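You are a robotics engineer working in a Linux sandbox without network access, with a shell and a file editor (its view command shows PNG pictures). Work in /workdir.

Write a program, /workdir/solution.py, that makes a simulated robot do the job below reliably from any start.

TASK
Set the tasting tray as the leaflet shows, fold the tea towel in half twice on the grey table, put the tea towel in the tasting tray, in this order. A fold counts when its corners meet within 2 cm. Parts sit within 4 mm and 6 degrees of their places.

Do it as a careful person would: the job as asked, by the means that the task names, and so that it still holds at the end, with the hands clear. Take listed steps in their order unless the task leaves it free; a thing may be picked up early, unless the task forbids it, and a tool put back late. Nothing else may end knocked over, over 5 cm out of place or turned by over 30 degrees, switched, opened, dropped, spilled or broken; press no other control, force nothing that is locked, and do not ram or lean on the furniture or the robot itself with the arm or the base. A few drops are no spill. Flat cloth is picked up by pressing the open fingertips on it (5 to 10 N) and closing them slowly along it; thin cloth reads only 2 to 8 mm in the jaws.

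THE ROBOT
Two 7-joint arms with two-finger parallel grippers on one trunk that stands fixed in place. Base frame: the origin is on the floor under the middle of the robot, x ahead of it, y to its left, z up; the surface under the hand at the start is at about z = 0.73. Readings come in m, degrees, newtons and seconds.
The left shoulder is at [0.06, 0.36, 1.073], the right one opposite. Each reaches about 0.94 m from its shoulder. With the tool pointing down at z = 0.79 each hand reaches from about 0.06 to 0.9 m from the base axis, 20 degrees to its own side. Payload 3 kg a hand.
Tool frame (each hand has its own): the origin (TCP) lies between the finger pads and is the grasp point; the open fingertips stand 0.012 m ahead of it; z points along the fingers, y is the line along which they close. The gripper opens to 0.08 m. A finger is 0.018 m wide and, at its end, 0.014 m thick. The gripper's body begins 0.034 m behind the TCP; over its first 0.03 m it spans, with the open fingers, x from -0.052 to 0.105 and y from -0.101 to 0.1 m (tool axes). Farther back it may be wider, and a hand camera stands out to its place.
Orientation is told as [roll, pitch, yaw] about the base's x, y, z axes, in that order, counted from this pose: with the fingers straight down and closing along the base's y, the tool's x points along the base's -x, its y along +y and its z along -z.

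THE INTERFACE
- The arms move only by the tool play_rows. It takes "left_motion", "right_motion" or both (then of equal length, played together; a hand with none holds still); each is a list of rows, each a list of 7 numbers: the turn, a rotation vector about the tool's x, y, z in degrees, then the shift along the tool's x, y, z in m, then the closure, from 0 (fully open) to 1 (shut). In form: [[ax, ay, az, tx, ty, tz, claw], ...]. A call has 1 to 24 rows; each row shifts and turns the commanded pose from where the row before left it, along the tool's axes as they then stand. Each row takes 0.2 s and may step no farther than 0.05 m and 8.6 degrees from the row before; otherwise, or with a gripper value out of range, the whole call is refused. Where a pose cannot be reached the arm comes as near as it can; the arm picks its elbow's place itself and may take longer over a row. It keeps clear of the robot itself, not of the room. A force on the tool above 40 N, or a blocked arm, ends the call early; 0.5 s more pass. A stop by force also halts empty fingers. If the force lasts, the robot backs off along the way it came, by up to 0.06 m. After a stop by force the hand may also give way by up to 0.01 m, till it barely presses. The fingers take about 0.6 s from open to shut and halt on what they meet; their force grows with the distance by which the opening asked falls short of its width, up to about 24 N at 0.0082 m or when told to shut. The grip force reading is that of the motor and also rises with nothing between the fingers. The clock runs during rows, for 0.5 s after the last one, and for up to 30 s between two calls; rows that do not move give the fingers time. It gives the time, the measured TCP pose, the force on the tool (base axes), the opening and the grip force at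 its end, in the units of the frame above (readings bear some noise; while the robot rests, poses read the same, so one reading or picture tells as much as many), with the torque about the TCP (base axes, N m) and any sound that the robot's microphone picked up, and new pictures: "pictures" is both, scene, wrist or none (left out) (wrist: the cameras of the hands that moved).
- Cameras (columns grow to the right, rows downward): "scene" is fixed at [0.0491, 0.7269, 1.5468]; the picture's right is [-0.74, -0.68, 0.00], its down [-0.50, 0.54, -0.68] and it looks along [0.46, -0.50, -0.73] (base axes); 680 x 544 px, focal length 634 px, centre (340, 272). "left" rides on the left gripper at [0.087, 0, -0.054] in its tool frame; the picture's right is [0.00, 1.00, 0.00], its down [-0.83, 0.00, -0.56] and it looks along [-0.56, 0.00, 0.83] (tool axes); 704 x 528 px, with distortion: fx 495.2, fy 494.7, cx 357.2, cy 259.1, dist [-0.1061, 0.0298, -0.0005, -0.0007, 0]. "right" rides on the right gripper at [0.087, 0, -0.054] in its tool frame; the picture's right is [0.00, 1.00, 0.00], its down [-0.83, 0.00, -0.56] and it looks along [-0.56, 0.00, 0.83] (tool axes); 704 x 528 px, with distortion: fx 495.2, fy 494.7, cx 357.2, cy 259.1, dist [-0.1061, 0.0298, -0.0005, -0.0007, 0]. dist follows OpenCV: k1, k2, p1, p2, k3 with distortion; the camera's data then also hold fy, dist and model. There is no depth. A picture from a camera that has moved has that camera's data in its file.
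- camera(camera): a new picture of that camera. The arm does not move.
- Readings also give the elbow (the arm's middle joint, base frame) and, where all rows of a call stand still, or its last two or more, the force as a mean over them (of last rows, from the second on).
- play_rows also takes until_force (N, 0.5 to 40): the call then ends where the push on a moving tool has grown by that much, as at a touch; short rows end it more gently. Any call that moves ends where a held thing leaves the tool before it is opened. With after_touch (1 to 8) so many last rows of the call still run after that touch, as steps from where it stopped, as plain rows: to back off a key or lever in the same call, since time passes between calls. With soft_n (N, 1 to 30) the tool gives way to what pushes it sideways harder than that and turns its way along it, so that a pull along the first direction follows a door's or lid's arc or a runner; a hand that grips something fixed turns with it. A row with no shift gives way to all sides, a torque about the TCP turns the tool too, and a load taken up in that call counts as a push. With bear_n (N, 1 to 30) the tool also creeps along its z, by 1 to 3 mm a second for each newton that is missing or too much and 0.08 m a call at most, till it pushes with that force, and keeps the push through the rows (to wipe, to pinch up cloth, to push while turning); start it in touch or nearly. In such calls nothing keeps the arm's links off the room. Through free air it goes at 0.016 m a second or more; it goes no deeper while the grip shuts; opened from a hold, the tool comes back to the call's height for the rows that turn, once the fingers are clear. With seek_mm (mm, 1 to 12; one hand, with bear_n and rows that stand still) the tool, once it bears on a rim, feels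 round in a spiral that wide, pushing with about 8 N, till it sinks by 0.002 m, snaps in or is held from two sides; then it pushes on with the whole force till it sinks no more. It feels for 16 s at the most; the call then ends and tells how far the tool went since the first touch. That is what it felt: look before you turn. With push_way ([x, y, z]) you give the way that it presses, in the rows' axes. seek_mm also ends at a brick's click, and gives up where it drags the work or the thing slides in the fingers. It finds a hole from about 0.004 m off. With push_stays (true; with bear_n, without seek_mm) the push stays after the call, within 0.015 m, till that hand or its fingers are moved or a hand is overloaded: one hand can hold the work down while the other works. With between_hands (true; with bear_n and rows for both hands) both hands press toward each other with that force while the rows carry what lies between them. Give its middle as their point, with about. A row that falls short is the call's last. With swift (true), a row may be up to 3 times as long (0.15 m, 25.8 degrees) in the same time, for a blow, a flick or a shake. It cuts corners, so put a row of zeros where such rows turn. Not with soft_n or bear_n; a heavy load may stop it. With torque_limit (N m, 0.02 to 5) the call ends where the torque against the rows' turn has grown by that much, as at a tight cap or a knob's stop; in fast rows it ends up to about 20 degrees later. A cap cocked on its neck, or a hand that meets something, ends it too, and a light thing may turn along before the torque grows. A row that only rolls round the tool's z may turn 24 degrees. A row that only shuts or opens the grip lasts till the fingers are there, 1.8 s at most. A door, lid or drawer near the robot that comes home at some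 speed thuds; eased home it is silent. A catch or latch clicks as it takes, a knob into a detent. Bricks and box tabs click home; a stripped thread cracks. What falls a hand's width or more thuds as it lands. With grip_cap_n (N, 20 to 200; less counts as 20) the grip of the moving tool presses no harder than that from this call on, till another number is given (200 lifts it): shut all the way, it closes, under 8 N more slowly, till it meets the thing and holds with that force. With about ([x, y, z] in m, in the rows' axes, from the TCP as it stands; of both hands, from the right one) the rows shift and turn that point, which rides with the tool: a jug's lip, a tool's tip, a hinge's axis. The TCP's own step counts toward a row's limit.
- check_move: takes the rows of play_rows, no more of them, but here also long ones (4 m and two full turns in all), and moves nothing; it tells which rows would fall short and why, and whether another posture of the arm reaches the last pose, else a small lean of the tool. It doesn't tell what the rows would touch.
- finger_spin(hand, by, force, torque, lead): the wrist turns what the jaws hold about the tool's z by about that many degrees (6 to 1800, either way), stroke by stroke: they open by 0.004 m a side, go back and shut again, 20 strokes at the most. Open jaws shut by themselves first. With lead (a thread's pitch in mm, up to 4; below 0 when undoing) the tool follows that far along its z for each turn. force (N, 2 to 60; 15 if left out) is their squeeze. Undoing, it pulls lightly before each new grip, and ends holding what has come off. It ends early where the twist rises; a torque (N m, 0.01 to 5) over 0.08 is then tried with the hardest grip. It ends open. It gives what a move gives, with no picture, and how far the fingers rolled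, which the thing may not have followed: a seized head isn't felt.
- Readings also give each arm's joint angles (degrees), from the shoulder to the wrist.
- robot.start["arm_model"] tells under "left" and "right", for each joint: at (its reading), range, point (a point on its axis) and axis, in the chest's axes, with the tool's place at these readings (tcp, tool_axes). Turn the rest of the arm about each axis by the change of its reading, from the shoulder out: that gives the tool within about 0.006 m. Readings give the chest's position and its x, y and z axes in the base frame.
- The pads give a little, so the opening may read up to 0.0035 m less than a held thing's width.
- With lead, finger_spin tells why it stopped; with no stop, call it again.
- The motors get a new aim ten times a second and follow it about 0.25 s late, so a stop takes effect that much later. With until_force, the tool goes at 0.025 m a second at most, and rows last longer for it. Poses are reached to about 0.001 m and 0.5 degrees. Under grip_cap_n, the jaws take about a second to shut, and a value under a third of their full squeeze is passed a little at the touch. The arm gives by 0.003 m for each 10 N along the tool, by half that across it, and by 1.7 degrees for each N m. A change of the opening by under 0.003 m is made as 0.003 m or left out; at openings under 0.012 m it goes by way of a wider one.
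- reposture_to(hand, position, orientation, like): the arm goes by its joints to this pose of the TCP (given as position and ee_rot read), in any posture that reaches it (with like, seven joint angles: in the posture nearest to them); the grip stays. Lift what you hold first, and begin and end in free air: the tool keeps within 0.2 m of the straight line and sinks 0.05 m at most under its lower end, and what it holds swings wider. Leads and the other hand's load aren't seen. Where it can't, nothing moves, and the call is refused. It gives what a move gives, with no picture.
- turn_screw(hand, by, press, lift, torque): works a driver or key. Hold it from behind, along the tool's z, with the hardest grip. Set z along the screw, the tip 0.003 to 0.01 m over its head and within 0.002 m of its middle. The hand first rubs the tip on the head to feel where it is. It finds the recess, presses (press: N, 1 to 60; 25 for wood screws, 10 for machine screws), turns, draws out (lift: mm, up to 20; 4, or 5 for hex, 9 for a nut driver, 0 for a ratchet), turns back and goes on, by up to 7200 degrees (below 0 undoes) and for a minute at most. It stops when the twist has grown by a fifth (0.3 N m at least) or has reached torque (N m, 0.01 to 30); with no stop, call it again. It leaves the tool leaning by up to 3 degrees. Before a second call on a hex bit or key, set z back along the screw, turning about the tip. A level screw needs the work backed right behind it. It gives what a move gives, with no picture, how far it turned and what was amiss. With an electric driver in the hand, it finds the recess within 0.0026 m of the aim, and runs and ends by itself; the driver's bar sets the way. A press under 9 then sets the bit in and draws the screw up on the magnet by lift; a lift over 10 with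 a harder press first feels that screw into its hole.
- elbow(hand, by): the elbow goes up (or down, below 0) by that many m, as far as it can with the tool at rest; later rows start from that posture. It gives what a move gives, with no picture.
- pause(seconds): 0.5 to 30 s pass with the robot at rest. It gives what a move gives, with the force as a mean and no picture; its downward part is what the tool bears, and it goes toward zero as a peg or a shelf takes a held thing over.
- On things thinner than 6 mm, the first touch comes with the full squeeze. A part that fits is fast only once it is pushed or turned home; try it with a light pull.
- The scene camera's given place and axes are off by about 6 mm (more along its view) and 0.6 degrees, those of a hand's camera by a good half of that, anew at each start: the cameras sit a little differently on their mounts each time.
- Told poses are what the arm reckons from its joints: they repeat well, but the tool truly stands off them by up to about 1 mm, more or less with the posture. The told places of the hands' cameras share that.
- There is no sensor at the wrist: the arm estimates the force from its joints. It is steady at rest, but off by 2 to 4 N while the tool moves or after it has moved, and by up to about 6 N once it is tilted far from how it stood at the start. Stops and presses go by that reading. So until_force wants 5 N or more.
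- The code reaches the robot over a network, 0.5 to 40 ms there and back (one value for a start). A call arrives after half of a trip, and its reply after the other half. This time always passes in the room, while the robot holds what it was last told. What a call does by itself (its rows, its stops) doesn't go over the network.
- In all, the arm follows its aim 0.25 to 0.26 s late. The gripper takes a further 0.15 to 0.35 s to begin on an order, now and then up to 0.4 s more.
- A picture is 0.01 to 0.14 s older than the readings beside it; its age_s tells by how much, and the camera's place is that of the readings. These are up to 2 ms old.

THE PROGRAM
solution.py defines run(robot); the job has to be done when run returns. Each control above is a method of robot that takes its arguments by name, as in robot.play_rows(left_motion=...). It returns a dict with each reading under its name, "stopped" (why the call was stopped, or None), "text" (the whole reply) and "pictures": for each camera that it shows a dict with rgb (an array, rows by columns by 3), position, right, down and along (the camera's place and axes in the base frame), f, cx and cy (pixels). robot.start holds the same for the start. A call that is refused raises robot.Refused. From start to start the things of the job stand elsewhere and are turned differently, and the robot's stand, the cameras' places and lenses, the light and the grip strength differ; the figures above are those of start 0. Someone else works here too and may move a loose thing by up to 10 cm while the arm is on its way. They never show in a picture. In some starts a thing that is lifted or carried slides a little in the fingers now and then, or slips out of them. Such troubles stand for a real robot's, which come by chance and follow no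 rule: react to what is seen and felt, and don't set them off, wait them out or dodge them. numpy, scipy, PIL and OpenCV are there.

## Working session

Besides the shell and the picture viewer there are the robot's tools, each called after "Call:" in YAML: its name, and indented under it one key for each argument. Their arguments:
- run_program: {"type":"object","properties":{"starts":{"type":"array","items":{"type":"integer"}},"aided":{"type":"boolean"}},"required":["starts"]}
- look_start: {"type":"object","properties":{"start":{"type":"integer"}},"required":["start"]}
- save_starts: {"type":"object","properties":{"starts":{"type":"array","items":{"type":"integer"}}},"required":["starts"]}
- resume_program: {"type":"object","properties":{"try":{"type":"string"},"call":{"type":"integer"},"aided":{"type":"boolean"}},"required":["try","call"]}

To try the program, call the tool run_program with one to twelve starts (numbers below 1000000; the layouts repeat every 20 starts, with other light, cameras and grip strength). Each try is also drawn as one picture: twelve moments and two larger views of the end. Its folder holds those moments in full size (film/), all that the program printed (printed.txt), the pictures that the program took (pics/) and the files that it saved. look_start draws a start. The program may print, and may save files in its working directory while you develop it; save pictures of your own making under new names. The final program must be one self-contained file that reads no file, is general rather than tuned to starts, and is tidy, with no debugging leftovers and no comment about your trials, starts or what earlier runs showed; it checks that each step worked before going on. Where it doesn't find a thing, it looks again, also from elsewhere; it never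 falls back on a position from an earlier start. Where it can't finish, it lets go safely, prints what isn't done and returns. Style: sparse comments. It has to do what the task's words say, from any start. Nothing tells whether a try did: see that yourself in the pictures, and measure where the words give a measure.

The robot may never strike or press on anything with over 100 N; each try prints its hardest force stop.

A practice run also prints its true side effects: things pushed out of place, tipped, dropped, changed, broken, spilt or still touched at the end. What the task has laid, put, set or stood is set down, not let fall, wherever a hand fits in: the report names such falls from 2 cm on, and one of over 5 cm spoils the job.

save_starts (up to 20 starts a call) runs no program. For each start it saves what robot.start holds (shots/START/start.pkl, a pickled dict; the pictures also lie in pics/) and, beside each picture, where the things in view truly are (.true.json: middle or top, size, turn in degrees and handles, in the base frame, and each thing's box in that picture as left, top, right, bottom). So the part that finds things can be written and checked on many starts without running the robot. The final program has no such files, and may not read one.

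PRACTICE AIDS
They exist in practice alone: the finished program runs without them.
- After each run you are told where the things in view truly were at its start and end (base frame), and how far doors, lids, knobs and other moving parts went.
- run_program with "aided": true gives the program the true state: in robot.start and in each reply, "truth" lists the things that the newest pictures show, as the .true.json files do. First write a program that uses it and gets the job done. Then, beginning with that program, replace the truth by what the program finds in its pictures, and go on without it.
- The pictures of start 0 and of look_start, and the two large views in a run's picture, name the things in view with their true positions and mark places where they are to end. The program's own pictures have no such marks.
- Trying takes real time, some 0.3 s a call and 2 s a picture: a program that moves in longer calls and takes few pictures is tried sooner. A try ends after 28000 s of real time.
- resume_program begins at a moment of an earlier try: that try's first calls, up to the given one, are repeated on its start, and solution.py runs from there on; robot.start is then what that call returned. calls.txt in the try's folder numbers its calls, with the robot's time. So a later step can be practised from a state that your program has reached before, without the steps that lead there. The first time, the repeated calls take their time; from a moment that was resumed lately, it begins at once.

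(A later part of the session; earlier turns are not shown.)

```bash
cd /workdir; cat src/60_towel.py
```

```text
# ---------------------------------------------------------------- folding the towel

# Axes to lean the hand about: any, the one that keeps both fingertips equally high, and the pinched ridge.
ANY, LEVEL, RIDGE = tuple(range(0, 360, 30)), (90, 270), (0, 180)
FACING = {"left": -90.0, "right": 90.0}
OUTWARD = {"left": np.array([0.0, 1.0]), "right": np.array([0.0, -1.0])}


@dataclass
class Grip:
    xy: np.ndarray
    yaw: float
    opening: float = 0.05
    still: tuple = (0.0, 0.0)
    dip: float = 0.0   # degrees by which the moving finger stands lower
    pitch: float = 0.0


def sides(corners):
    """Lengths of the left, far, right and near side."""
    return np.linalg.norm(np.roll(corners, -1, 0) - corners, axis=1)


def diagonals(corners):
    return np.linalg.norm(corners[:2] - corners[2:], axis=1)


def bisector(corners, k):
    return unit(unit(corners[k - 1] - corners[k]) + unit(corners[k - 3] - corners[k]))


def crease(corners):
    """(middle, heading, length) of the line that best folds the left corners onto the right ones, and each half's length."""
    middle, spans = corners.mean(0), corners[:2] - corners[:1:-1]
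    offset = (corners[1] + corners[2] - corners[0] - corners[3]) / 2
    guess = heading(offset)
    turn = min(np.arange(guess - 10, guess + 10, 0.1), key=lambda t: (offset @ way(t + 90)) ** 2 + np.mean((spans @ way(t)) ** 2))
    return middle, turn, np.linalg.norm(offset), np.linalg.norm(spans, axis=1).mean() / 2


def splay(middle, gap):
    """The pitch of each hand that keeps the wrists apart, and the right one clear of the left forearm."""
    apart = ramp(gap, 0.27, 0.17)
    return {"left": -19 * apart, "right": -19 * max(apart, ramp(middle[0], 0.42, 0.52))}


def pair(middle, gap, pitches, stages):
    """Both hands on one ridge, cameras outward, at each (height, way from the right hand to the left)."""
    paths = {hand: [] for hand in HANDS}
    for height, turn in stages:
        for hand, yaw in (("left", turn - 180), ("right", turn)):
            paths[hand].append((at(np.asarray(middle) - gap / 2 * way(yaw), height), tool(yaw, pitches[hand])))
    return paths


def abreast(y, gap, places):
    """Points for both hands, side by side, at each (x, height)."""
    return {hand: [at(np.array([x, y]) + gap / 2 * OUTWARD[hand], z) for x, z in places] for hand in HANDS}


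class TowelFolder:
    def __init__(self, bench):
        self.bench, self.arms = bench, bench.arms
        self.folds = 0
        self.tips_tried = 0
        self.spreads = 0
        self.pulls = 0
        self.brushed = False
        self.lined_up = False
        self.place = bench.tray.spot(0.13, 0.5)

    # The free part of the table: from its near edge to the leaflet, and leftwards from the tray.
    @property
    def near(self):
        edge = self.bench.near_edge
        return edge[0] + edge[1] * (self.right + 0.3) if edge else self.bench.tray.row[0] - 0.093

    @property
    def far(self):
        feet = [self.bench.leaflet_x(self.right + y) for y in (0.05, 0.45)] if self.bench.leaflet else []
        return min(feet + [self.near + 0.42])

    @property
    def right(self):
        return max(self.bench.tray.spot(ahead, 0.105)[1] for ahead in (-0.04, 0.32))

    @property
    def lane(self):
        return float(np.clip(0.52, self.near + 0.17, self.far - 0.17))

    @property
    def flat_place(self):
        return np.array([self.near + np.clip(0.63 - self.near, 0.16, 0.17), self.centre_line(0.27)])

    def centre_line(self, room):
        """Where both arms work easily on something that needs this much room from the tray."""
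        return max(self.right + room, np.interp(self.near, (0.25, 0.47), (-0.02, 0.08)))

    def posture(self, hand, point, yaw, bearings=ANY, pitch=0.0):
        """(cost, axes) with the least lean that the arm needs here, about one of these axes."""
        body = hand_points(0.05)
        body = body[body[:, 2] < -0.03]
        best = (np.inf, None)
        for lean in range(0, 41 if bearings == LEVEL else 76, 5):
            if lean / 40 > best[0]:
                break
            for bearing in bearings if lean else (0,):
                axes = Rotation.from_rotvec(np.radians(lean) * np.r_[way(yaw + bearing), 0]).as_matrix() @ tool(yaw, pitch)
                effort = strain(hand, point, axes)
                cost = lean / (15 if bearings == LEVEL else 40) + effort ** 2 + 10 * max(0.0, effort - 0.7)
                if cost < best[0]:
                    points = body @ axes.T + point
                    over = points[points[:, 0] > self.near - 0.01, 2].min(initial=2) - TABLE
                    cost += 10 * ramp(min(self.bench.room(points), over), 0.01, -0.01)
                    best = min(best, (cost, axes), key=lambda b: b[0])
        return best

    def yaw(self, hand):
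        return heading(self.arms.axes(hand)[:, 1]) - 90

    def holding(self, hand):
        return self.arms.opening[hand] == 0 and 0.0008 < self.arms.width(hand) < 0.025

    def lead(self, paths, yaws, step=0.03, bearings=ANY, pitch=0.0):
        """Carry the towel along straight legs."""
        poses = {hand: [] for hand in paths}
        last = {hand: self.arms.point(hand) for hand in paths}
        for goals in zip(*paths.values()):
            count = int(max(np.linalg.norm(goal - last[hand]) for hand, goal in zip(paths, goals)) / 0.15) + 1
            for hand, goal in zip(paths, goals):
                points = np.linspace(last[hand], goal, count + 1)[1:]
                poses[hand] += [(p, self.posture(hand, p, yaws[hand], bearings, pitch)[1]) for p in points]
                last[hand] = goal
        self.carry(poses, step)

    def carry(self, poses, step):
        stopped = self.arms.follow(poses, step)
        if stopped or not all(map(self.holding, poses)):
            raise Trouble(f"the towel was not carried through ({stopped})")
        if any(np.linalg.norm(self.arms.point(hand) - path[-1][0]) > 0.02 for hand, path in poses.items()):
            raise Trouble("a hand fell short with the towel")

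    def press(self, hands, depth):
        """Feel down for the cloth and press on it; a stop ends the press of both hands, so both touch first."""
        arms = self.arms
        for hand in hands:
            if not arms.move(hand, at(arms.point(hand), 0.004), step=0.004, until_force=8):
                raise Trouble("the fingers did not reach the towel")
        arms.shift(hands, -depth * UP)
        note("   press", [(round((arms.point(h)[2] - TABLE) * 1e3, 1), round(arms.force(h)[2])) for h in hands])

    def work_fingers(self, openings, still):
        """Open or shut slowly while pressing; a stop by force halts the fingers, so go on after it."""
        if still is None:
            self.arms.grip_each(dict.fromkeys(openings, 0.018))
        for _ in range(3 if still else 0):
            stroke = max(abs(self.arms.width(hand) - opening) for hand, opening in openings.items())
            if stroke < 0.012 or not self.arms.grip_each(openings, int(stroke / 0.0037), still):
                break
            note("  halted", [self.arms.width(h) for h in openings])
        self.arms.grip_each(openings)

    def bite(self, depth, still):
        """Press, shut the fingers and lift a little; still tells for each hand which finger keeps its place."""
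        arms, hands = self.arms, list(still)
        self.press(hands, depth)
        self.work_fingers(dict.fromkeys(hands, 0.0), still if np.any(list(still.values())) else None)
        if all(map(self.holding, hands)):
            arms.shift(hands, 0.02 * UP, 0.005)
        note("  pinched", [arms.width(h) for h in hands])
        if not all(map(self.holding, hands)):
            self.let_go(hands)
            raise Trouble("the towel is not in the fingers")

    def hover(self, grips, pile=0.025):
        """Bring the fingers just over the cloth; pile is how high it may lie there."""
        for hand, grip in grips.items():
            self.arms.opening[hand] = grip.opening
            axes = self.posture(hand, at(grip.xy, 0.013), grip.yaw, LEVEL, grip.pitch)[1]
            axes = Rotation.from_rotvec(np.r_[normal(grip.still), 0] * -grip.dip, degrees=True).as_matrix() @ axes
            self.bench.travel(hand, at(grip.xy, pile + 0.05), axes, step=0.048)
            self.arms.move(hand, at(grip.xy, pile + 0.015), axes, 0.02)

    def pinch(self, grips, pile=0.025, depth=0.0025):
        self.hover(grips, pile)
        self.bite(depth, {hand: grip.still for hand, grip in grips.items()})

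    def tip_grip(self, hand, tip):
        """Across a narrow tip, else along one of its edges."""
        self.tips_tried += 1
        xy = tip.point + 0.02 * tip.inward
        turns = (0, 180) if tip.angle < 65 and self.tips_tried % 3 else (45, 135, -45, -135)
        yaw = min((wrap(heading(tip.inward) + turn) for turn in turns),
                  key=lambda y: self.posture(hand, at(xy, 0.013), y, LEVEL)[0] + abs(y - FACING[hand] / 2) / 200)
        note("  tip", hand, (tip.point * 1e3).round(), round(tip.angle), round(yaw))
        return {hand: Grip(xy, yaw)}

    def lift_off(self, hands):
        self.arms.follow({h: [(p, self.posture(h, p, self.yaw(h))[1])] for h in hands for p in [self.arms.point(h) + 0.07 * UP]}, 0.02)

    def let_go(self, hands):
        self.arms.grip(hands, 0.045)
        self.lift_off(hands)

    def cloth_at(self, hand, xy, distance, yaw=0.0):
        view = self.bench.look_at(hand, at(xy + 0.11 * distance * way(yaw)), distance, yaw)
        return Cloth(view, Grid.around(xy, 0.42, 0.001), self.bench.tray)

    def look(self):
        """The whole towel, with both hands clear of it."""
        bench = self.bench
        elsewhere = [bench.tray.spot(*spot) for spot in ((0.13, 0.5), (0.18, 0.05), (0.2, 0.75), (0.0, 0.3), (0.35, 0.3))]
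        for xy in [self.place] + elsewhere:
            for distance in ((0.52, 0.42, 0.34)[self.folds], 0.56, 0.62):
                hand, other = HANDS if xy[1] > self.right + 0.03 else HANDS[::-1]
                if dist(self.arms.point(other), PARK[other]) > 0.02:
                    bench.park(other)
                cloth = self.cloth_at(hand, xy, distance)
                if cloth.area < 0.004:
                    break
                self.place = xy = cloth.middle
                if cloth.whole or distance > 0.6:
                    return cloth
        raise Trouble("the towel was not found")

    def fetch(self, cloth):
        """Bring the towel over from the tray's side."""
        self.bench.park("left")
        self.pinch({"right": Grip(cloth.deepest(), 90.0, 0.04)}, 0.06)
        above = at((self.lane, self.right + 0.3), 0.45)
        self.lead({"right": [at(self.arms.point("right"), 0.45), above, at(above, 0.07)]}, FACING)
        self.let_go(["right"])
        self.place = above[:2]

    def trail(self, height):
        """Let the towel hang from the left hand and draw it over the table's edge; the tip of its tail is then a corner."""
        start = np.array([self.near, max(self.right + 0.14, -0.12)])
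        held = self.arms.point("left")
        self.lead({"left": [at(held, 0.25), at((held[:2] + start) / 2, 0.48), at(start - [0.05, 0], 0.48), at(start - [0.05, 0], height - 0.06)]}, FACING, 0.04)
        self.arms.wait(0.5)
        rec(self, "hang")
        path = ((0.1, 0.02, height - 0.03), (0.32, 0.08, height), (0.31, 0.25, 0.75 * height), (0.29, 0.44, 0.06))
        self.lead({"left": [at(start + [x, y], z) for x, y, z in path]}, FACING, 0.03)
        self.place = start + [0.2, 0.26]
        return self.arms.point("left")

    def open_out(self, cloth):
        """Get hold of two opposite corners and lay the towel down as two triangles."""
        arms = self.arms
        if self.posture("left", at(cloth.deepest(), 0.013), -90, LEVEL)[0] > 4:
            return self.fetch(cloth)
        tip = cloth.farthest(cloth.middle + [0.05, 0])
        first = cloth.deepest() if self.folds else tip.point + 0.06 * tip.inward
        self.pinch({"left": Grip(first, min(heading(tip.inward), wrap(heading(tip.inward) + 180), key=lambda y: abs(y + 45)))}, 0.04)
        self.folds = self.spreads = 0
        end = self.trail(0.27)
        for least in (0.39, 0.37, 0.3):
            self.let_go(["left"])
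            tail = self.look().farthest(end)
            rec(self, "tail", tail=tail.point, length=dist(tail.point, end), angle=tail.angle)
            self.pinch(self.tip_grip("left", tail), 0.035)
            end = self.trail(0.36)
            tail = self.cloth_at("right", self.place - [0.04, 0.18], 0.46, 20).farthest(end)
            rec(self, "tail", tail=tail.point, length=dist(tail.point, end), angle=tail.angle)
            if dist(tail.point, end) > least:
                break
            self.bench.park("right")
        else:
            raise Trouble("the towel does not hang out")
        self.pinch(self.tip_grip("right", tail), 0.035)
        gap = dist(*map(arms.point, HANDS))
        y, end = self.centre_line(0.37), np.clip(0.36, self.near + 0.05, self.far - 0.29)
        self.lead({hand: [arms.point(hand) + 0.08 * UP] for hand in HANDS}, {hand: self.yaw(hand) for hand in HANDS})
        self.lead(abreast(y - 0.03, gap, [(self.lane, 0.35)]), FACING)
        gap = self.tauten(0.56)
        rec(self, "diagonal", gap=gap)
        gap -= 0.008 + 0.3 * max(0.0, gap - LONG)
        self.lead(abreast(y, gap, [(self.far - 0.03, 0.32)] + self.downhill(end, 0.025)), FACING)
        self.let_go(HANDS)
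        self.place = np.array([end + 0.12, y])

    def downhill(self, end, height):
        """From before the leaflet towards the robot, gently at first so that the tail trails."""
        return [(end + (self.far - 0.03 - end) * run, height + (0.27 - height) * drop)
                for run, drop in ((1, 1), (0.68, 0.8), (0.38, 0.54), (0.14, 0.24), (0, 0))]

    def over_edge(self, y, gap, hang, yaws, end, height, pitch=0.0):
        """Let the cloth down in front of the table and draw it over the edge, so that its tail cannot tuck under."""
        self.lead(abreast(y, gap, [(self.near - 0.035, hang + 0.05)]), yaws, 0.03, RIDGE, pitch)
        self.arms.wait(0.5)
        reach = hang - 0.06
        places = [(-0.03, reach), (0.5 * reach, max(0.6 * reach, height + 0.03)), (reach, height + 0.018), (end, height)]
        self.lead(abreast(y, gap, [(self.near + x, z) for x, z in places]), yaws, 0.02, RIDGE, pitch)

    def edge_grip(self, cloth, tip, along, side):
        """At this end of a long edge, which runs along from it with the towel on that side."""
        ring = cloth.outline[np.abs(np.linalg.norm(cloth.outline - tip, axis=1) - 0.058) < 0.002]
        border = unit(ring[(ring @ side).argmax()] - tip) if len(ring) else side
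        if border @ along < 0.45:
            return Grip(tip + 0.013 * along + 0.028 * side, heading(along), 0.036)
        return Grip(tip + 0.025 * unit(along + border), heading(along), 0.045)

    def tauten(self, longest, force=6):
        """Draw the hands apart until the towel between them is straight; returns their gap."""
        arms = self.arms
        line = arms.point("left") - arms.point("right")
        arms.shift(["left"], unit(line) * (longest - np.linalg.norm(line)), 0.005, until_force=force)
        note("  span", round(np.linalg.norm(line), 3), round(dist(*map(arms.point, HANDS)), 3), [arms.width(h) for h in HANDS])
        return dist(*map(arms.point, HANDS))

    def spread(self, cloth, ends, side):
        """Hang the towel from its far long edge and lay it flat, the same face up."""
        arms = self.arms
        self.spreads, self.pulls, self.brushed = self.spreads + 1, 0, False
        right, left = sorted(ends, key=lambda p: p[1])
        along = unit(left - right)
        grips = {"left": self.edge_grip(cloth, left, -along, side), "right": self.edge_grip(cloth, right, along, side)}
        self.pinch(grips)
        rec(self, "edge", grips={h: [g.xy, g.yaw, g.opening] for h, g in grips.items()})
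        gap, y = dist(*map(arms.point, HANDS)), self.centre_line(0.27)
        self.lead({hand: [arms.point(hand) + np.r_[0.05 * side, 0.12]] for hand in HANDS}, {hand: self.yaw(hand) for hand in HANDS})
        self.lead(abreast(y, gap, [(self.lane, 0.34)]), FACING)
        gap = self.tauten(LONG - 0.02) - 0.008
        rec(self, "hung")
        end = self.flat_place[0] - self.near + 0.105
        self.over_edge(y, gap, SHORT, FACING, end, 0.045)
        # A step back on the way down turns the pinched border outward; opening under pressure then undoes the pinch.
        self.lead(abreast(y, gap, [(self.near + end - x, z) for x, z in ((0, 0.034), (0.008, 0.019), (0, 0.019))]), FACING, 0.008, LEVEL)
        rec(self, "laid")
        self.press(HANDS, 0.002)
        self.work_fingers(dict.fromkeys(HANDS, 0.036), dict.fromkeys(HANDS, (-1.0, 0.0)))
        self.lift_off(HANDS)
        self.place = np.array([self.near + 0.18, y])

    def draw_apart(self, corners, moves):
        """Press on two corners and move each by so much; that takes out pleats, waves and shear."""
        arms = self.arms
        self.pulls += 1
        ends = dict(zip(HANDS, sorted(moves, key=(1, 0, 3, 2).index)))
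        spots = {hand: corners[k] + 0.036 * bisector(corners, k) for hand, k in ends.items()}
        grips = {hand: Grip(spots[hand], FACING[hand], 0.01) for hand in sorted(HANDS, key=lambda h: spots[h][0])}
        if dist(*spots.values()) < SHORT:
            nearer = next(iter(grips))
            grips[nearer] = Grip(spots[nearer], FACING[nearer] / 2, 0.01, pitch=-15)
        self.hover(grips)
        self.press(HANDS, 0.003)
        arms.follow({h: [(arms.point(h) + np.r_[moves[k], 0], arms.axes(h))] for h, k in ends.items()}, 0.0025, bear_n=12)
        rec(self, "pulled", moves=list(moves.values()))
        note("  pulled", {k: (m * 1e3).round() for k, m in moves.items()}, [arms.force(h) for h in HANDS])
        self.lift_off(HANDS)

    def stretch(self, corners, k):
        """Draw the side that follows this corner to its full length."""
        start, end, beyond, before = np.roll(corners, -k, 0)
        along, pull = unit(beyond - before), (SHORT, LONG)[k % 2] - dist(start, end) + 0.01
        back = np.clip((pull + (start + end - before - beyond) @ along) / 2, 0, pull)
        self.draw_apart(corners, {k: -back * along, (k + 1) % 4: (pull - back) * along})

    def square_up(self, corners):
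        """Draw out the shorter diagonal, and bring the towel to its place with it."""
        lengths, middle = diagonals(corners), corners.mean(0)
        k = lengths.argmin()
        pull = unit(corners[k] - middle) * (np.ptp(lengths) / 4 + 0.004)
        shift = np.clip(self.flat_place - middle, -0.03, 0.03)
        self.draw_apart(corners, {k: shift + pull, k + 2: shift - pull})

    def brush(self, corners):
        """Sweep outward just over each corner, to lay down a tip that stands up."""
        self.brushed = True
        for ends in ((1, 2), (0, 3)):
            ways = {hand: (corners[k], bisector(corners, k)) for hand, k in zip(HANDS, ends)}
            self.hover({hand: Grip(tip + 0.045 * inward, FACING[hand], 0.01) for hand, (tip, inward) in ways.items()})
            self.arms.follow({hand: [(at(tip + inside * inward, 0.0165), self.arms.axes(hand)) for inside in (0.04, 0.012)]
                              for hand, (tip, inward) in ways.items()}, 0.008)
            self.lift_off(HANDS)

    def slide(self, hand, xy, yaw, goals):
        """Press the open fingers on the cloth and slide it through these (xy, yaw)."""
        arms = self.arms
        arms.opening[hand] = 0.08
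        self.bench.travel(hand, at(xy, 0.07), tool(yaw), step=0.048)
        arms.move(hand, at(xy, 0.035), tool(yaw), 0.02)
        self.press([hand], 0.001)
        height = arms.point(hand)[2] - TABLE
        arms.follow({hand: [(at(p, height), tool(turned)) for p, turned in goals]}, 0.012)
        note("   slid", arms.force(hand))
        arms.shift([hand], 0.07 * UP, 0.02)

    def draw(self, y, gap, pitches, places, step=0.02):
        """Carry the fold through each (x from the table's edge, height, lean), leaning as nearly so as the arms allow."""
        poses = {hand: [] for hand in HANDS}
        for x, height, wish in places:
            points = {hand: path[0] for hand, path in abreast(y, gap, [(self.near + x, height)]).items()}

            def axes(hand, lean):
                return Rotation.from_euler("y", lean, degrees=True).as_matrix() @ tool(FACING[hand], pitches[hand])

            lean = min(range(-20, 60), key=lambda a: abs(a - wish) / 100 + ramp(max(strain(h, points[h], axes(h, a)) for h in HANDS), 0.7, 3) * 20)
            for hand in HANDS:
                poses[hand].append((points[hand], axes(hand, lean)))
        self.carry(poses, step)

    def straddle(self, goal):
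        """Bring both hands in low from their own sides, to just over the crease."""
        arms = self.arms
        arms.follow({hand: [(at(arms.point(hand), 0.3), tool(FACING[hand] - 45))] for hand in HANDS}, 0.048)
        arms.follow({hand: [(p + np.r_[0.1 * OUTWARD[hand], 0.16], axes), (p + np.r_[0.08 * OUTWARD[hand], 0.04], axes), (p + 0.02 * UP, axes)]
                     for hand, [(p, axes)] in goal.items()})
        for _ in range(2):
            if not arms.follow(goal, 0.02) and all(np.linalg.norm(arms.point(hand) - goal[hand][0][0]) < 0.002 for hand in HANDS):
                return
        raise Trouble("the hands did not reach the fold")

    def fold(self, corners):
        """Pinch a ridge between the left and the right half, let both hang, and lay them down one on the other."""
        arms = self.arms
        opening, near, far, lean = (V["fold1"], V["fold2"])[self.folds]
        middle, turn, width, half = crease(corners)
        middle, gap = middle + (near - far) / 2 * way(turn), width - near - far
        pitches = splay(middle, gap)
        arms.opening = dict.fromkeys(HANDS, opening)
        self.straddle(pair(middle, gap, pitches, [(0.034, turn)]))
        self.bite(0.004, dict.fromkeys(HANDS, (0.0, 0.0)))
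        rec(self, "held")
        self.folds += 1
        gap = dist(*map(arms.point, HANDS)) + 0.001
        y = self.centre_line(0.14 + gap / 2)
        self.carry(pair(middle, gap, pitches, [(0.09, turn + 8), (half + 0.045, turn + 22)]), 0.02)
        self.carry(pair((middle[0], (y + middle[1]) / 2), gap, pitches, [(half + 0.05, 55), (half + 0.05, 90)]), 0.03)
        rec(self, "hung")
        self.draw(y, gap, pitches, [(-0.04, half + 0.045, 0), (-0.04, half - 0.035, lean)])
        self.draw(y, gap, pitches, [(0.03, half * 0.58, lean), (half * 0.62, 0.08, lean), (half - 0.015, 0.08, lean)])
        self.draw(y, gap, pitches, [(half + 0.015, 0.06, 0.8 * lean), (half + 0.03, 0.04, 0.58 * lean)], 0.01)
        rec(self, "laid")
        self.place, self.lined_up = np.array([self.near + 0.03 + half / 2, y]), False
        arms.grip(HANDS, 0.03)
        arms.shift(HANDS, np.array([0.025, 0, 0]), 0.005)
        arms.shift(HANDS, 0.05 * UP, 0.02)

    def line_up(self, corners):
        """Slide the packet beside the tray, with its last fold towards the tray."""
        tray, middle = self.bench.tray, corners.mean(0)
        facing = heading(corners[1] + corners[2] - corners[0] - corners[3])
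        self.place, self.lined_up = tray.spot(0.175, 0.22), True
        self.bench.park("left")
        self.slide("right", middle, facing + 180, [((middle + self.place) / 2 + [0, 0.02], tray.yaw + 90), (self.place, tray.yaw + 90)])

    def put_in_tray(self, corners):
        """Take the packet by its last fold and draw it over the tray's side."""
        arms, tray = self.arms, self.bench.tray
        onward = unit(corners[2] + corners[3] - corners[0] - corners[1])
        self.bench.park("left")
        xy = 0.54 * corners[3] + 0.46 * corners[2] - 0.022 * onward
        self.pinch({"right": Grip(xy, heading(onward) + 90, 0.075, -onward, 2.2)}, depth=0.004)
        rec(self, "held")
        self.place = tray.spot(0.185, 0)
        path = ((0.16, 0.055), (0.11, 0.058), (0.06, 0.042), (0.01, 0.03), (-0.035, 0.026))
        self.lead({"right": [at(tray.spot(0.176, left), height) for left, height in path]}, {"right": tray.yaw}, 0.015)
        arms.grip(["right"], 0.025)
        arms.shift(["right"], np.r_[0.012 * way(tray.yaw - 90), 0.006], 0.006)
        arms.shift(["right"], 0.07 * UP, 0.02)

    def is_rectangle(self, cloth, corners, width, length, slack, ragged):
        turn = heading(corners[0] + corners[1] - corners[2] - corners[3]) - 90
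        return (cloth.whole and abs(turn) < 20 and cloth.raggedness(corners) < ragged
                and np.abs(sides(corners) - [width, length] * 2).max() < slack)

    def step(self):
        """Look, and do what the towel's shape calls for; returns whether it lies folded in the tray."""
        cloth = self.look()
        corners = cloth.corners()
        lack = [SHORT, LONG] * 2 - sides(corners)
        note("LOOK", self.folds, "area %.4f" % cloth.area, cloth.whole, (sides(corners) * 1e3).round(), (diagonals(corners) * 1e3).round(), "rag %.0f" % (cloth.raggedness(corners) * 1e3), spy(self, False))
        rec(self, "look", False, corners=corners, folds=self.folds, area=cloth.area, rag=cloth.raggedness(corners))
        if self.folds == 2 and self.bench.tray.gap(cloth.middle) < -0.05:
            return True
        if self.folds == 2 and self.lined_up and self.is_rectangle(cloth, corners, LONG / 2, SHORT / 2, 0.05, 0.04):
            self.put_in_tray(corners)
        elif self.folds == 2 and self.is_rectangle(cloth, corners, SHORT / 2, LONG / 2, 0.05, 0.04):
            self.line_up(corners)
        elif self.folds == 1 and self.is_rectangle(cloth, corners, LONG / 2, SHORT, 0.04, 0.04):
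            self.fold(corners)
        elif self.is_rectangle(cloth, corners, SHORT, LONG, 0.07, 0.035) and lack.max() > 0.007 and self.pulls < 5:
            self.stretch(corners, lack.argmax())
        elif self.is_rectangle(cloth, corners, SHORT, LONG, 0.022, V["rag"]):
            self.folds = 0
            if not self.brushed:
                self.brush(corners)
            elif (np.ptp(diagonals(corners)) > 0.007 or dist(corners.mean(0), self.flat_place) > 0.025) and self.pulls < 8:
                self.square_up(corners)
            else:
                self.fold(corners)
        elif not self.folds and self.spreads < 3 and (edge := cloth.long_edge()):
            self.spread(cloth, *edge)
        else:
            self.open_out(cloth)
        return False

    def recover(self):
        """Lower what is held onto the table and get the hands clear."""
        arms = self.arms
        held = [hand for hand in HANDS if self.holding(hand)]
        for hand in HANDS:
            if hand not in held:
                if arms.point(hand)[2] < TABLE + 0.1:
                    self.let_go([hand])
                arms.move(hand, arms.point(hand) + np.r_[0.12 * OUTWARD[hand], 0.05])
        if held:
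            middle = np.mean([arms.point(hand) for hand in held], axis=0)
            self.place = np.array([self.lane, np.clip(middle[1], self.right + 0.27, self.right + 0.45)])
            if middle[2] > TABLE + 0.1 or middle[0] < self.near + 0.1:
                places = {hand: arms.point(hand)[:2] + self.place - middle[:2] for hand in held}
                for height in (max(middle[2] - TABLE, 0.3), 0.06):
                    arms.follow({h: [(p, self.posture(h, p, self.yaw(h))[1])] for h in held for p in [at(places[h], height)]}, 0.03)
            self.let_go(held)
        for hand in HANDS:
            arms.untangle(hand)

    def run(self):
        for _ in range(40):
            try:
                if self.step():
                    return
            except Trouble as trouble:
                note("TROUBLE", trouble)
                self.recover()
        raise Trouble("the towel could not be folded")
```

```bash
cd /workdir; cat src/00_head.py src/30_arms.py src/50_cloth.py
```

```text
"""Set the tasting tray, fold the tea towel in half twice and put it in the tray."""
from dataclasses import dataclass
from itertools import permutations

import cv2
import numpy as np
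from scipy import ndimage
from scipy.optimize import least_squares
from scipy.spatial.transform import Rotation

TABLE = 0.73
HANDS = ("left", "right")
SHOULDER = {"left": np.array([0.06, 0.36, 1.073]), "right": np.array([0.06, -0.36, 1.073])}
PARK = {"left": np.array([0.42, 0.45, 1.1]), "right": np.array([0.42, -0.42, 1.1])}
LENS = np.array([0.087, 0.0, -0.054])
LENS_AXIS = np.array([-0.56, 0.0, 0.83])
UP = np.array([0.0, 0.0, 1.0])


class Trouble(Exception):
    """A step did not work; it may be tried again."""


def unit(v):
    v = np.asarray(v, float)
    return v / max(np.linalg.norm(v), 1e-9)


def dist(a, b):
    return float(np.linalg.norm(np.asarray(a)[:2] - np.asarray(b)[:2]))


def at(xy, height=0.0):
    """The point at this height over the table."""
    return np.array([xy[0], xy[1], TABLE + height])


def heading(v):
    return float(np.degrees(np.arctan2(v[1], v[0])))


def way(degrees):
    return np.array([np.cos(np.radians(degrees)), np.sin(np.radians(degrees))])


def wrap(degrees):
    return (degrees + 180) % 360 - 180


def spin(degrees):
    return Rotation.from_euler("z", degrees, degrees=True).as_matrix()


def tool(yaw=0.0, pitch=0.0, roll=0.0):
    return Rotation.from_euler("xyz", [roll, pitch, yaw], degrees=True).as_matrix() @ np.diag([-1.0, 1.0, -1.0])


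def frame(point, axes):
    return np.r_[np.c_[axes, point], [[0, 0, 0, 1]]]


def carried(matrix, points):
    return points @ matrix[:3, :3].T + matrix[:3, 3]


def ramp(value, low, high):
    return np.clip((value - low) / (high - low), 0, 1)


def block(x, y, z, step=0.008):
    """Points that fill a box."""
    axes = [np.linspace(a, b, int(np.ceil(abs(b - a) / step)) + 1) for a, b in (x, y, z)]
    return np.stack(np.meshgrid(*axes), -1).reshape(-1, 3)


# ---------------------------------------------------------------- the arms

def hand_points(width):
    """The hand with its camera, in the tool's axes."""
    tip = block((-0.009, 0.009), (width / 2, width / 2 + 0.014), (-0.005, 0.012))
    root = block((-0.012, 0.012), (width / 2 + 0.008, width / 2 + 0.026), (-0.034, -0.014))
    return np.r_[tip, root, tip * [1, -1, 1], root * [1, -1, 1],
                 block((-0.026, 0.026), (-0.103, 0.103), (-0.034, -0.034)),
                 block((-0.03, 0.03), (-0.103, 0.103), (-0.11, -0.07), 0.04),
                 block((-0.053, -0.026), (-0.019, 0.019), (-0.08, -0.043), 0.013),
                 block((0.072, 0.112), (-0.016, 0.016), (-0.08, -0.044), 0.014),
                 block((0.03, 0.07), (0, 0), (-0.07, -0.07), 0.02),
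                 block((-0.05, 0.05), (-0.05, 0.05), (-0.26, -0.11), 0.05)]


def strain(hand, point, axes):
    """0 where the arm stands easily, over 1 where it cannot stand."""
    reach = point - 0.207 * axes[:, 2] - SHOULDER[hand]
    outward = unit(reach - axes[:, 2] * (reach @ axes[:, 2]))
    span = np.linalg.norm(reach - 0.088 * outward)
    twist = np.degrees(np.arctan2(np.cross(-axes[:, 0], outward) @ axes[:, 2], -axes[:, 0] @ outward))
    inward = twist if hand == "right" else -twist
    return max(0.0, (0.29 - span) / 0.075, (span - 0.64) / 0.07, (-inward - 85) / 28, (inward - 120) / 50)


def own_yaw(hand, yaw):
    """This yaw, counted within the range of the hand's last joint."""
    middle = 50 if hand == "right" else -50
    return middle + wrap(yaw - middle)


def between(a, b, t):
    turn = Rotation.from_matrix(a[1].T @ b[1]).as_rotvec()
    return a[0] + (b[0] - a[0]) * t, a[1] @ Rotation.from_rotvec(turn * t).as_matrix()


class Arms:
    def __init__(self, robot):
        self.robot, self.now = robot, robot.start
        self.opening = {h: 0.08 if self.width(h) > 0.07 else 0.0 for h in HANDS}
        self.mount = {h: np.zeros(6) for h in HANDS}
        self.lens = {h: np.linalg.inv(frame(*self.pose(h))) @ camera_frame(self.now["pictures"][h]) for h in HANDS}

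    def point(self, hand):
        return np.array(self.now[hand + "_position"], float)

    def axes(self, hand):
        roll, pitch, yaw = self.now[hand + "_ee_rot"]
        return tool(yaw, pitch, roll)

    def pose(self, hand):
        return self.point(hand), self.axes(hand)

    def width(self, hand):
        return self.now[hand + "_gripper_width"]

    def force(self, hand):
        return np.array(self.now[hand + "_contact_force"], float)

    def look(self, hand):
        picture = self.robot.camera(camera=hand)["pictures"][hand]
        return View(picture, self.lens[hand], self.width(hand), self.mount[hand])

    def play(self, rows, **options):
        """Play rows for each hand; returns why they stopped early, if they did."""
        for k in range(0, len(next(iter(rows.values()))), 24):
            motions = {hand + "_motion": some[k:k + 24] for hand, some in rows.items()}
            self.now = self.robot.play_rows(pictures="none", **motions, **options)
            if self.now["stopped"]:
                return self.now["stopped"]
        return None

    def follow(self, paths, step=0.04, **options):
        """Lead each hand through its (point, axes) poses, in step with the other."""
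        last = {hand: self.pose(hand) for hand in paths}
        rows = {hand: [] for hand in paths}
        for goals in zip(*paths.values()):
            legs = {hand: (last[hand], (np.asarray(p, float), axes)) for hand, (p, axes) in zip(paths, goals)}
            count = int(np.ceil(max(max(np.linalg.norm(b[0] - a[0]) / step, 1e-3,
                                        np.degrees(Rotation.from_matrix(a[1].T @ b[1]).magnitude()) / 8)
                                    for a, b in legs.values())))
            for hand, leg in legs.items():
                for k in range(count):
                    (p, axes), (q, turned) = between(*leg, k / count), between(*leg, (k + 1) / count)
                    turn = Rotation.from_matrix(axes.T @ turned).as_rotvec(degrees=True)
                    rows[hand].append([*turn.tolist(), *((q - p) @ axes).tolist(), 1 - self.opening[hand] / 0.08])
                last[hand] = leg[1]
        return self.play(rows, **options)

    def move(self, hand, point, axes=None, step=0.04, **options):
        return self.follow({hand: [(point, self.axes(hand) if axes is None else axes)]}, step, **options)

    def shift(self, hands, by, step=0.04, **options):
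        return self.follow({h: [(self.point(h) + by, self.axes(h))] for h in hands}, step, **options)

    def settle(self, hand, point, axes, step=0.02):
        for _ in range(3):
            stopped = self.move(hand, point, axes, step)
            if stopped or np.linalg.norm(self.point(hand) - point) < 0.0007:
                return stopped
        return None

    def grip(self, hands, opening, rows=1):
        return self.grip_each(dict.fromkeys(hands, opening), rows)

    def grip_each(self, openings, rows=1, still=None):
        """Set each hand's opening; the finger on the side that its still points to keeps its place."""
        steps = {}
        for hand, opening in openings.items():
            side = np.sign(np.dot(still[hand], self.axes(hand)[:2, 1])) if still else 0
            widths = np.linspace(min(self.width(hand), 0.08), opening, rows + 1)
            # Rows with a shift, however slight, do not wait for the fingers, which then move evenly.
            steps[hand] = [[0.0, 0.0, 0.0, 0.0, float((a - b) / 2 * side), 5e-5 * (-1) ** k * (rows > 1), float(np.clip(1 - b / 0.08, 0, 1))]
                           for k, (a, b) in enumerate(zip(widths, widths[1:]))]
            self.opening[hand] = opening
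        return self.play(steps)

    def wait(self, seconds):
        self.now = self.robot.pause(seconds=seconds)

    def untangle(self, hand):
        """Near its limits an arm swings the elbow out and keeps it there; bring it back in free air."""
        joints = self.now[hand + "_joint angles"]
        if abs(joints[2]) > 60 or abs(joints[0]) > 90:
            try:
                self.now = self.robot.reposture_to(hand=hand, position=PARK[hand].tolist(), orientation=[0, 0, 0],
                                                   like=[0, -20, 0, 140, 0, 60, 0])
            except self.robot.Refused:
                pass


class Bench:
    """What is known of the table, and how to move over it."""

    def __init__(self, robot):
        self.arms = Arms(robot)
        self.tray = None
        self.near_edge = None
        self.leaflet = None
        self.loose = {}
        self.seated = []

    def foot_of(self, part):
        return at(self.tray.pocket(part.pocket), part.seat) if part in self.seated else self.loose.get(part)

    def leaflet_x(self, y):
        return self.leaflet[0] + self.leaflet[1] * y

    def room(self, points, without=()):
        """The least gap between these points and the things on the table."""
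        height, gaps = points[:, 2] - TABLE, [np.ones(len(points))]
        for part in LEAFLET_ORDER:
            foot = self.foot_of(part)
            if foot is not None and part not in without:
                gaps.append(np.maximum(np.linalg.norm(points[:, :2] - foot[:2], axis=1) - part.radius,
                                       points[:, 2] - foot[2] - part.height))
        if self.tray and "tray" not in without:
            local = self.tray.local(points)
            gaps.append(np.maximum(self.tray.gap(points), height - np.where(local[:, 0] > 0.04, WALL, DECK)))
        if self.leaflet and self.tray:
            before = (self.leaflet_x(points[:, 1]) + 0.5 * height - points[:, 0]) * 0.89 - 0.004
            gaps.append(np.max([before, height - 0.27, 0.11 - self.tray.local(points)[:, 1]], axis=0))
        return float(np.min(gaps))

    def travel(self, hand, point, axes, load=None, without=(), margin=0.012, step=0.04, slack=0.012):
        """Go up, across and down, as low as clears everything; it ends higher if there is no room."""
        arms = self.arms
        body = hand_points(max(arms.width(hand), arms.opening[hand]))
        body = body if load is None else np.r_[body, load]
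        point = np.array(point, float)
        while self.room(body @ axes.T + point, without) < min(margin, 0.008) and point[2] < 1.12:
            point[2] += 0.004
        start, goal = arms.pose(hand), (point, axes)
        detours = [0.0] if load is None or dist(start[0], point) < 0.1 else [0.0, 0.05, 0.1]
        sideways = np.cross(UP, unit((point - start[0]) * [1, 1, 0])) * np.sign(start[0][1] - point[1])
        yaws = [own_yaw(hand, heading(r[:, 1]) - 90) for r in (start[1], axes)]

        def route(level, detour):
            a, b = ((np.r_[p[:2], max(p[2], level)], r) for p, r in (start, goal))
            if np.ptp(yaws) > 165:
                return [a, ((a[0] + b[0]) / 2, tool(np.mean(yaws))), b]
            return [a] + [(p + detour * sideways, r) for p, r in (between(a, b, t) for t in (0.3, 0.8)) if detour] + [b]

        def clear(poses):
            for a, b in zip(poses, poses[1:]):
                turn = np.degrees(Rotation.from_matrix(a[1].T @ b[1]).magnitude())
                for t in np.linspace(0, 1, int(max(dist(a[0], b[0]) / 0.012, turn / 6)) + 2):
                    p, r = between(a, b, t)
                    if self.room(body @ r.T + p, without) <= margin:
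                        return False
            return True

        routes = (route(level, d) for level in np.arange(min(start[0][2], point[2]), 1.12, 0.01) for d in detours)
        path = next(filter(clear, routes), route(1.12, 0.0))
        path = ([path[0]] * 2 if path[0][0][2] > start[0][2] + 0.002 else []) + path[1:]
        path += [path[-1], goal] if path[-1][0][2] > point[2] + 0.002 else []
        stopped = arms.follow({hand: path}, step)
        if stopped or np.linalg.norm(arms.point(hand) - point) > slack:
            raise Trouble(f"the {hand} hand did not arrive ({stopped})")

    def park(self, hand):
        self.travel(hand, PARK[hand], tool())
        self.arms.untangle(hand)

    def viewpoint(self, hand, target, distance, yaw=0.0, pitch=30.0):
        """A pose with the target in the middle of the hand's picture."""
        def cost(pose, change):
            tight = ramp(self.room(hand_points(0.08) @ pose[1].T + pose[0]), 0.03, 0.0)
            return change + 3 * strain(hand, *pose) ** 2 + 9 * tight

        options = []
        for turn in (0, -20, 20):
            for lean in range(-15, 56, 5):
                axes = tool(yaw + turn, lean)
                pose = (target - axes @ (LENS + distance * LENS_AXIS), axes)
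                options.append((cost(pose, abs(lean - pitch) / 30 + abs(turn) / 30), pose))
        return min(options, key=lambda o: o[0])[1]

    def look_at(self, hand, target, distance, yaw=0.0, pitch=30.0):
        self.arms.opening[hand] = 0.08
        self.travel(hand, *self.viewpoint(hand, target, distance, yaw, pitch), margin=0.025, step=0.048, slack=0.07)
        return self.arms.look(hand)

    def find_tray(self):
        places = [(0.5, -0.33), (0.42, -0.42), (0.62, -0.3), (0.4, -0.15), (0.6, -0.55), (0.55, 0.0), (0.45, -0.65)]
        for xy in ([self.tray.row] if self.tray else []) + places:
            view = self.look_at("right", at(xy), 0.48)
            score, tray = spot_tray(view, Grid.around(xy, 0.36, 0.001), self.seated)
            note("tray", round(score, 2), tray)
            if score > 0.5:
                self.tray = tray
                return view
        raise Trouble("the tray was not found")

    def note_borders(self, view):
        low = self.tray.spot(0, 0.12) - [0.22, 0]
        edge, leaflet = spot_borders(view, Grid(low, low + [0.7, 0.55], 0.001))
        self.near_edge, self.leaflet = edge or self.near_edge, leaflet or self.leaflet

    def calibrate(self, hand, views, marks_in, layout, slack):
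        """Fit the camera's offset on its mount; marks_in(view) gives the points of the layout that a view shows."""
        mount = self.arms.mount[hand]
        counts = {}
        for depth in (0.0, -0.005, 0.005, -0.01, 0.01):
            mount[:] = [0, 0, depth, 0, 0, 0]
            counts[depth] = sum(len(marks_in(view)) for view in views)
            if counts[depth] >= 2.5 * len(views):
                break
        mount[2] = max(counts, key=counts.get)
        for _ in range(2):
            marks = [marks_in(view) for view in views]
            if sum(len(m) > 1 for m in marks) < len(views) - 1:
                return False
            fitted, misfit = fit_mount(list(zip(views, marks)), mount, layout, slack)
            note("mount", hand, np.round(fitted * 1e3, 1), round(misfit, 2), [len(m) for m in marks], counts)
            if misfit > 1.5:
                return False
            mount[:] = fitted
        return True

    def calibrate_right(self):
        """On the tray's pockets."""
        for _ in range(3):
            views = [self.find_tray()]
            views += [self.look_at("right", at(self.tray.row, DECK), distance, yaw, 15)
                      for yaw, distance in ((75, 0.24), (-75, 0.24), (0, 0.2))]
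            layout = {k: at(self.tray.pocket(k), DECK) for k in range(3)}
            if self.calibrate("right", views, lambda view: fit_pockets(view, self.tray)[1], layout, 0.05):
                self.tray = fit_pockets(views[-1], self.tray)[0] or self.tray
                return
        raise Trouble("the views of the tray do not agree")

    def calibrate_left(self):
        """On the loose parts, whose places the right hand's camera has given."""
        self.park("right")
        known = {part: foot + UP * part.face[0][0] for part, foot in self.loose.items()}
        target = np.mean(sorted(known.values(), key=lambda p: dist(p, SHOULDER["left"]))[:3], axis=0)
        views = [self.look_at("left", target, distance, yaw, 15) for yaw, distance in ((0, 0.42), (-100, 0.27), (-30, 0.25))]

        def marks_in(view):
            feet = {part: fit_part(view, part, foot) for part, foot in self.loose.items() if view.sees(known[part])}
            return {part: foot + UP * part.face[0][0] for part, foot in feet.items()
                    if foot is not None and dist(foot, known[part]) < 0.025}

        self.calibrate("left", views, marks_in, known, 0.002)
        self.park("left")



# ---------------------------------------------------------------- seeing the towel

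LONG, SHORT = 0.442, 0.293


def normal(v):
    return np.array([-v[1], v[0]])


def disc(radius):
    return cv2.getStructuringElement(cv2.MORPH_ELLIPSE, (2 * radius + 1,) * 2)


@dataclass
class Tip:
    point: np.ndarray
    inward: np.ndarray
    angle: float


class Cloth:
    """The towel's outline on a level plane, as one picture shows it."""

    def __init__(self, view, grid, tray, height=0.003):
        self.grid = grid
        rgb, valid = view.chart(grid, height)
        r, b = hues(blur(rgb, 1.0))
        grey = valid & (is_grey(r, b) > 0.5) & (rgb.mean(2) > 35)
        r, b = (v - (np.median(v[grey]) if grey.sum() > 2000 else 0) for v in (r, b))
        green = (-(r + b) / 2).astype(np.float32)
        local = tray.local(grid.points())
        allowed = valid & ~((local[..., 0] < 0.045) & (local[..., 1] < 0.125)) & (rgb.max(2) > 14)
        deep = allowed & (green > 0.15) & (r < -0.12) & (b < -0.05)
        deep = cv2.morphologyEx(deep.astype(np.uint8), cv2.MORPH_OPEN, disc(2))
        beside = cv2.dilate(deep, disc(12))
        bare = grey & (beside == 0) & (np.abs(green) < 0.05)
        green -= cv2.blur(green * bare, (81, 81)) / (cv2.blur(bare.astype(np.float32), (81, 81)) + 0.01)
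        # The pale stripes are only a little greener than the table.
        pale = allowed & (green > np.maximum(0.038, 0.45 * cv2.dilate(green * deep, disc(2)))) & (r < 0.05)
        mask = cv2.morphologyEx(pale.astype(np.uint8) & beside, cv2.MORPH_OPEN, disc(1))
        mask = cv2.morphologyEx(mask, cv2.MORPH_CLOSE, disc(7))
        contours = cv2.findContours(mask, cv2.RETR_EXTERNAL, cv2.CHAIN_APPROX_NONE)[0]
        contour = max(contours, key=cv2.contourArea, default=np.zeros((1, 1, 2), np.int32))
        self.mask = cv2.drawContours(np.zeros_like(mask), [contour], 0, 1, -1)
        self.area = self.mask.sum() * grid.cell ** 2
        self.middle = grid.xy(ndimage.center_of_mass(self.mask))
        self.outline = ndimage.gaussian_filter1d(grid.xy(contour[:, 0, ::-1]), 1.5, axis=0, mode="wrap")
        self.seen = grid.read(cv2.erode(np.pad(valid[1:-1, 1:-1], 1).astype(np.uint8), disc(3)), self.outline) > 0.5
        self.whole = self.seen.mean() > 0.985
        a, c = slopes(blur(np.log(rgb[..., 0] + 8), 1.0))
        weave = (a + 1j * c) ** 4 / (a * a + c * c + 1e-6) ** 1.5 * cv2.erode(self.mask, disc(3))
        self.weave = [blur(v, 9) for v in (weave.real, weave.imag, np.abs(weave))]

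    def covers(self, xy):
        return self.grid.read(self.mask, np.asarray(xy)) > 0.5

    def tips(self):
        """The outline's convex corners."""
        points = self.outline
        before, after = (np.roll(points, n, 0) - points for n in (28, -28))
        before, after = (v / (np.linalg.norm(v, axis=1)[:, None] + 1e-9) for v in (before, after))
        angle = np.degrees(np.arccos(np.clip((before * after).sum(1), -1, 1)))
        angle[~self.covers(points + 0.006 * (before + after)) | ~self.seen] = 180
        sharp = (angle < 130) & (angle == ndimage.minimum_filter1d(angle, 61, mode="wrap"))
        return [Tip(points[k], unit(before[k] + after[k]), angle[k]) for k in np.nonzero(sharp)[0]]

    def farthest(self, origin):
        """The outline's tip that lies farthest from this point."""
        point = self.outline[np.linalg.norm(self.outline - origin[:2], axis=1).argmax()]
        ring = point + 0.055 * np.array([way(turn) for turn in range(0, 360, 3)])
        inside = self.covers(ring)
        return Tip(point, unit((ring[inside] - point).sum(0) + 0.01 * (self.middle - point)), 360 * inside.mean())

    def deepest(self):
        return self.grid.xy(np.unravel_index(cv2.distanceTransform(self.mask, cv2.DIST_L2, 3).argmax(), self.mask.shape))

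    def checks(self, points):
        """The way that the checks run at these points, as a fourfold angle in complex form."""
        real, imag, total = (self.grid.read(v, points) for v in self.weave)
        return (real + 1j * imag) / (total + 1e-3)

    def long_edge(self):
        """(ends, way into the towel) of the neatest long edge that lies on top, on the far side; the checks run with it."""
        best = (np.inf, None)
        for corner, end in permutations(self.tips(), 2):
            along, length = unit(end.point - corner.point), dist(corner.point, end.point)
            side = np.sign(corner.inward @ normal(along)) * normal(along)
            if (70 < corner.angle < 122 and 0.4 < corner.inward @ along < 0.9 and end.inward @ along < -0.3
                    and side[0] < -0.6 and 0.8 * LONG < length < 1.06 * LONG):
                ways = self.checks(corner.point + 0.028 * side + np.arange(0.04, 0.27, 0.01)[:, None] * along)
                first = ways[:5].mean()
                parallel = (first / complex(*along) ** 4).real / (abs(first) + 0.02)
                steady = (ways[11:].mean() * first.conjugate()).real / (abs(first) + 0.1)
                flaws = abs(length - LONG) / 0.02 + sum(max(0, tip.angle - 98) for tip in (corner, end)) / 15
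                note("   edge", (corner.point * 1e3).round(), (end.point * 1e3).round(), round(steady, 2), round(parallel, 2), round(flaws, 2))
                if parallel > 0.84 and steady > 0.38:
                    best = min(best, (flaws, ((corner.point, end.point), side)), key=lambda e: e[0])
        return best[1]

    def side(self, start, end):
        """The outline near the start of this side, as a line (point, direction)."""
        along = unit(end - start)
        run, off = (self.outline - start) @ along, (self.outline - start) @ normal(along)
        step = np.roll(self.outline, 5, 0) - np.roll(self.outline, -5, 0)
        near = (run > 0.012) & (run < 0.08) & (np.abs(off) < 0.03) & self.seen
        near &= np.abs(step @ along) > 2 * np.abs(step @ normal(along))
        if near.sum() < 15:
            return None
        middle = np.median(self.outline[near], axis=0)
        if np.ptp(run[near]) < 0.04:
            return middle, along
        line = cv2.fitLine((self.outline[near] * 1e3).astype(np.float32), cv2.DIST_L1, 0, 0.01, 0.01).ravel()
        return line[2:] / 1e3, line[:2].astype(float)

    def corner(self, guess, first, second):
        """Where the two sides meet that run from about here in these directions, or None."""
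        for _ in range(2):
            lines = [self.side(guess, guess + direction) for direction in (first, second)]
            if not all(lines) or abs(lines[0][1] @ normal(lines[1][1])) < 0.5:
                return None
            (p, u), (q, v) = lines
            guess = p + u * ((q - p) @ normal(v)) / (u @ normal(v))
        return guess

    def corners(self):
        """Near left, far left, far right and near right, taking the outline for a rectangle."""
        box = cv2.boxPoints(cv2.minAreaRect((self.outline * 1e3).astype(np.float32))).astype(float) / 1e3
        middle = box.mean(0)
        box = sorted(box, key=lambda p: -heading(p - middle))
        box = [self.outline[((self.outline - middle) @ (unit(box[k] - box[k - 1]) + unit(box[k] - box[k - 3]))).argmax()]
               for k in range(4)]
        fitted = [self.corner(box[k], box[k - 1] - box[k], box[k - 3] - box[k]) for k in range(4)]
        return np.array([rough if fine is None else fine for rough, fine in zip(box, fitted)])

    def raggedness(self, corners):
        """How far the outline and the figure of these corners part."""
        figure = np.concatenate([np.linspace(corners[k - 1], corners[k], 150) for k in range(4)])
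        gaps = np.linalg.norm(figure[:, None] - self.outline[::2], axis=2)
        return float(max(gaps.min(0).max(), gaps.min(1).max()))
```

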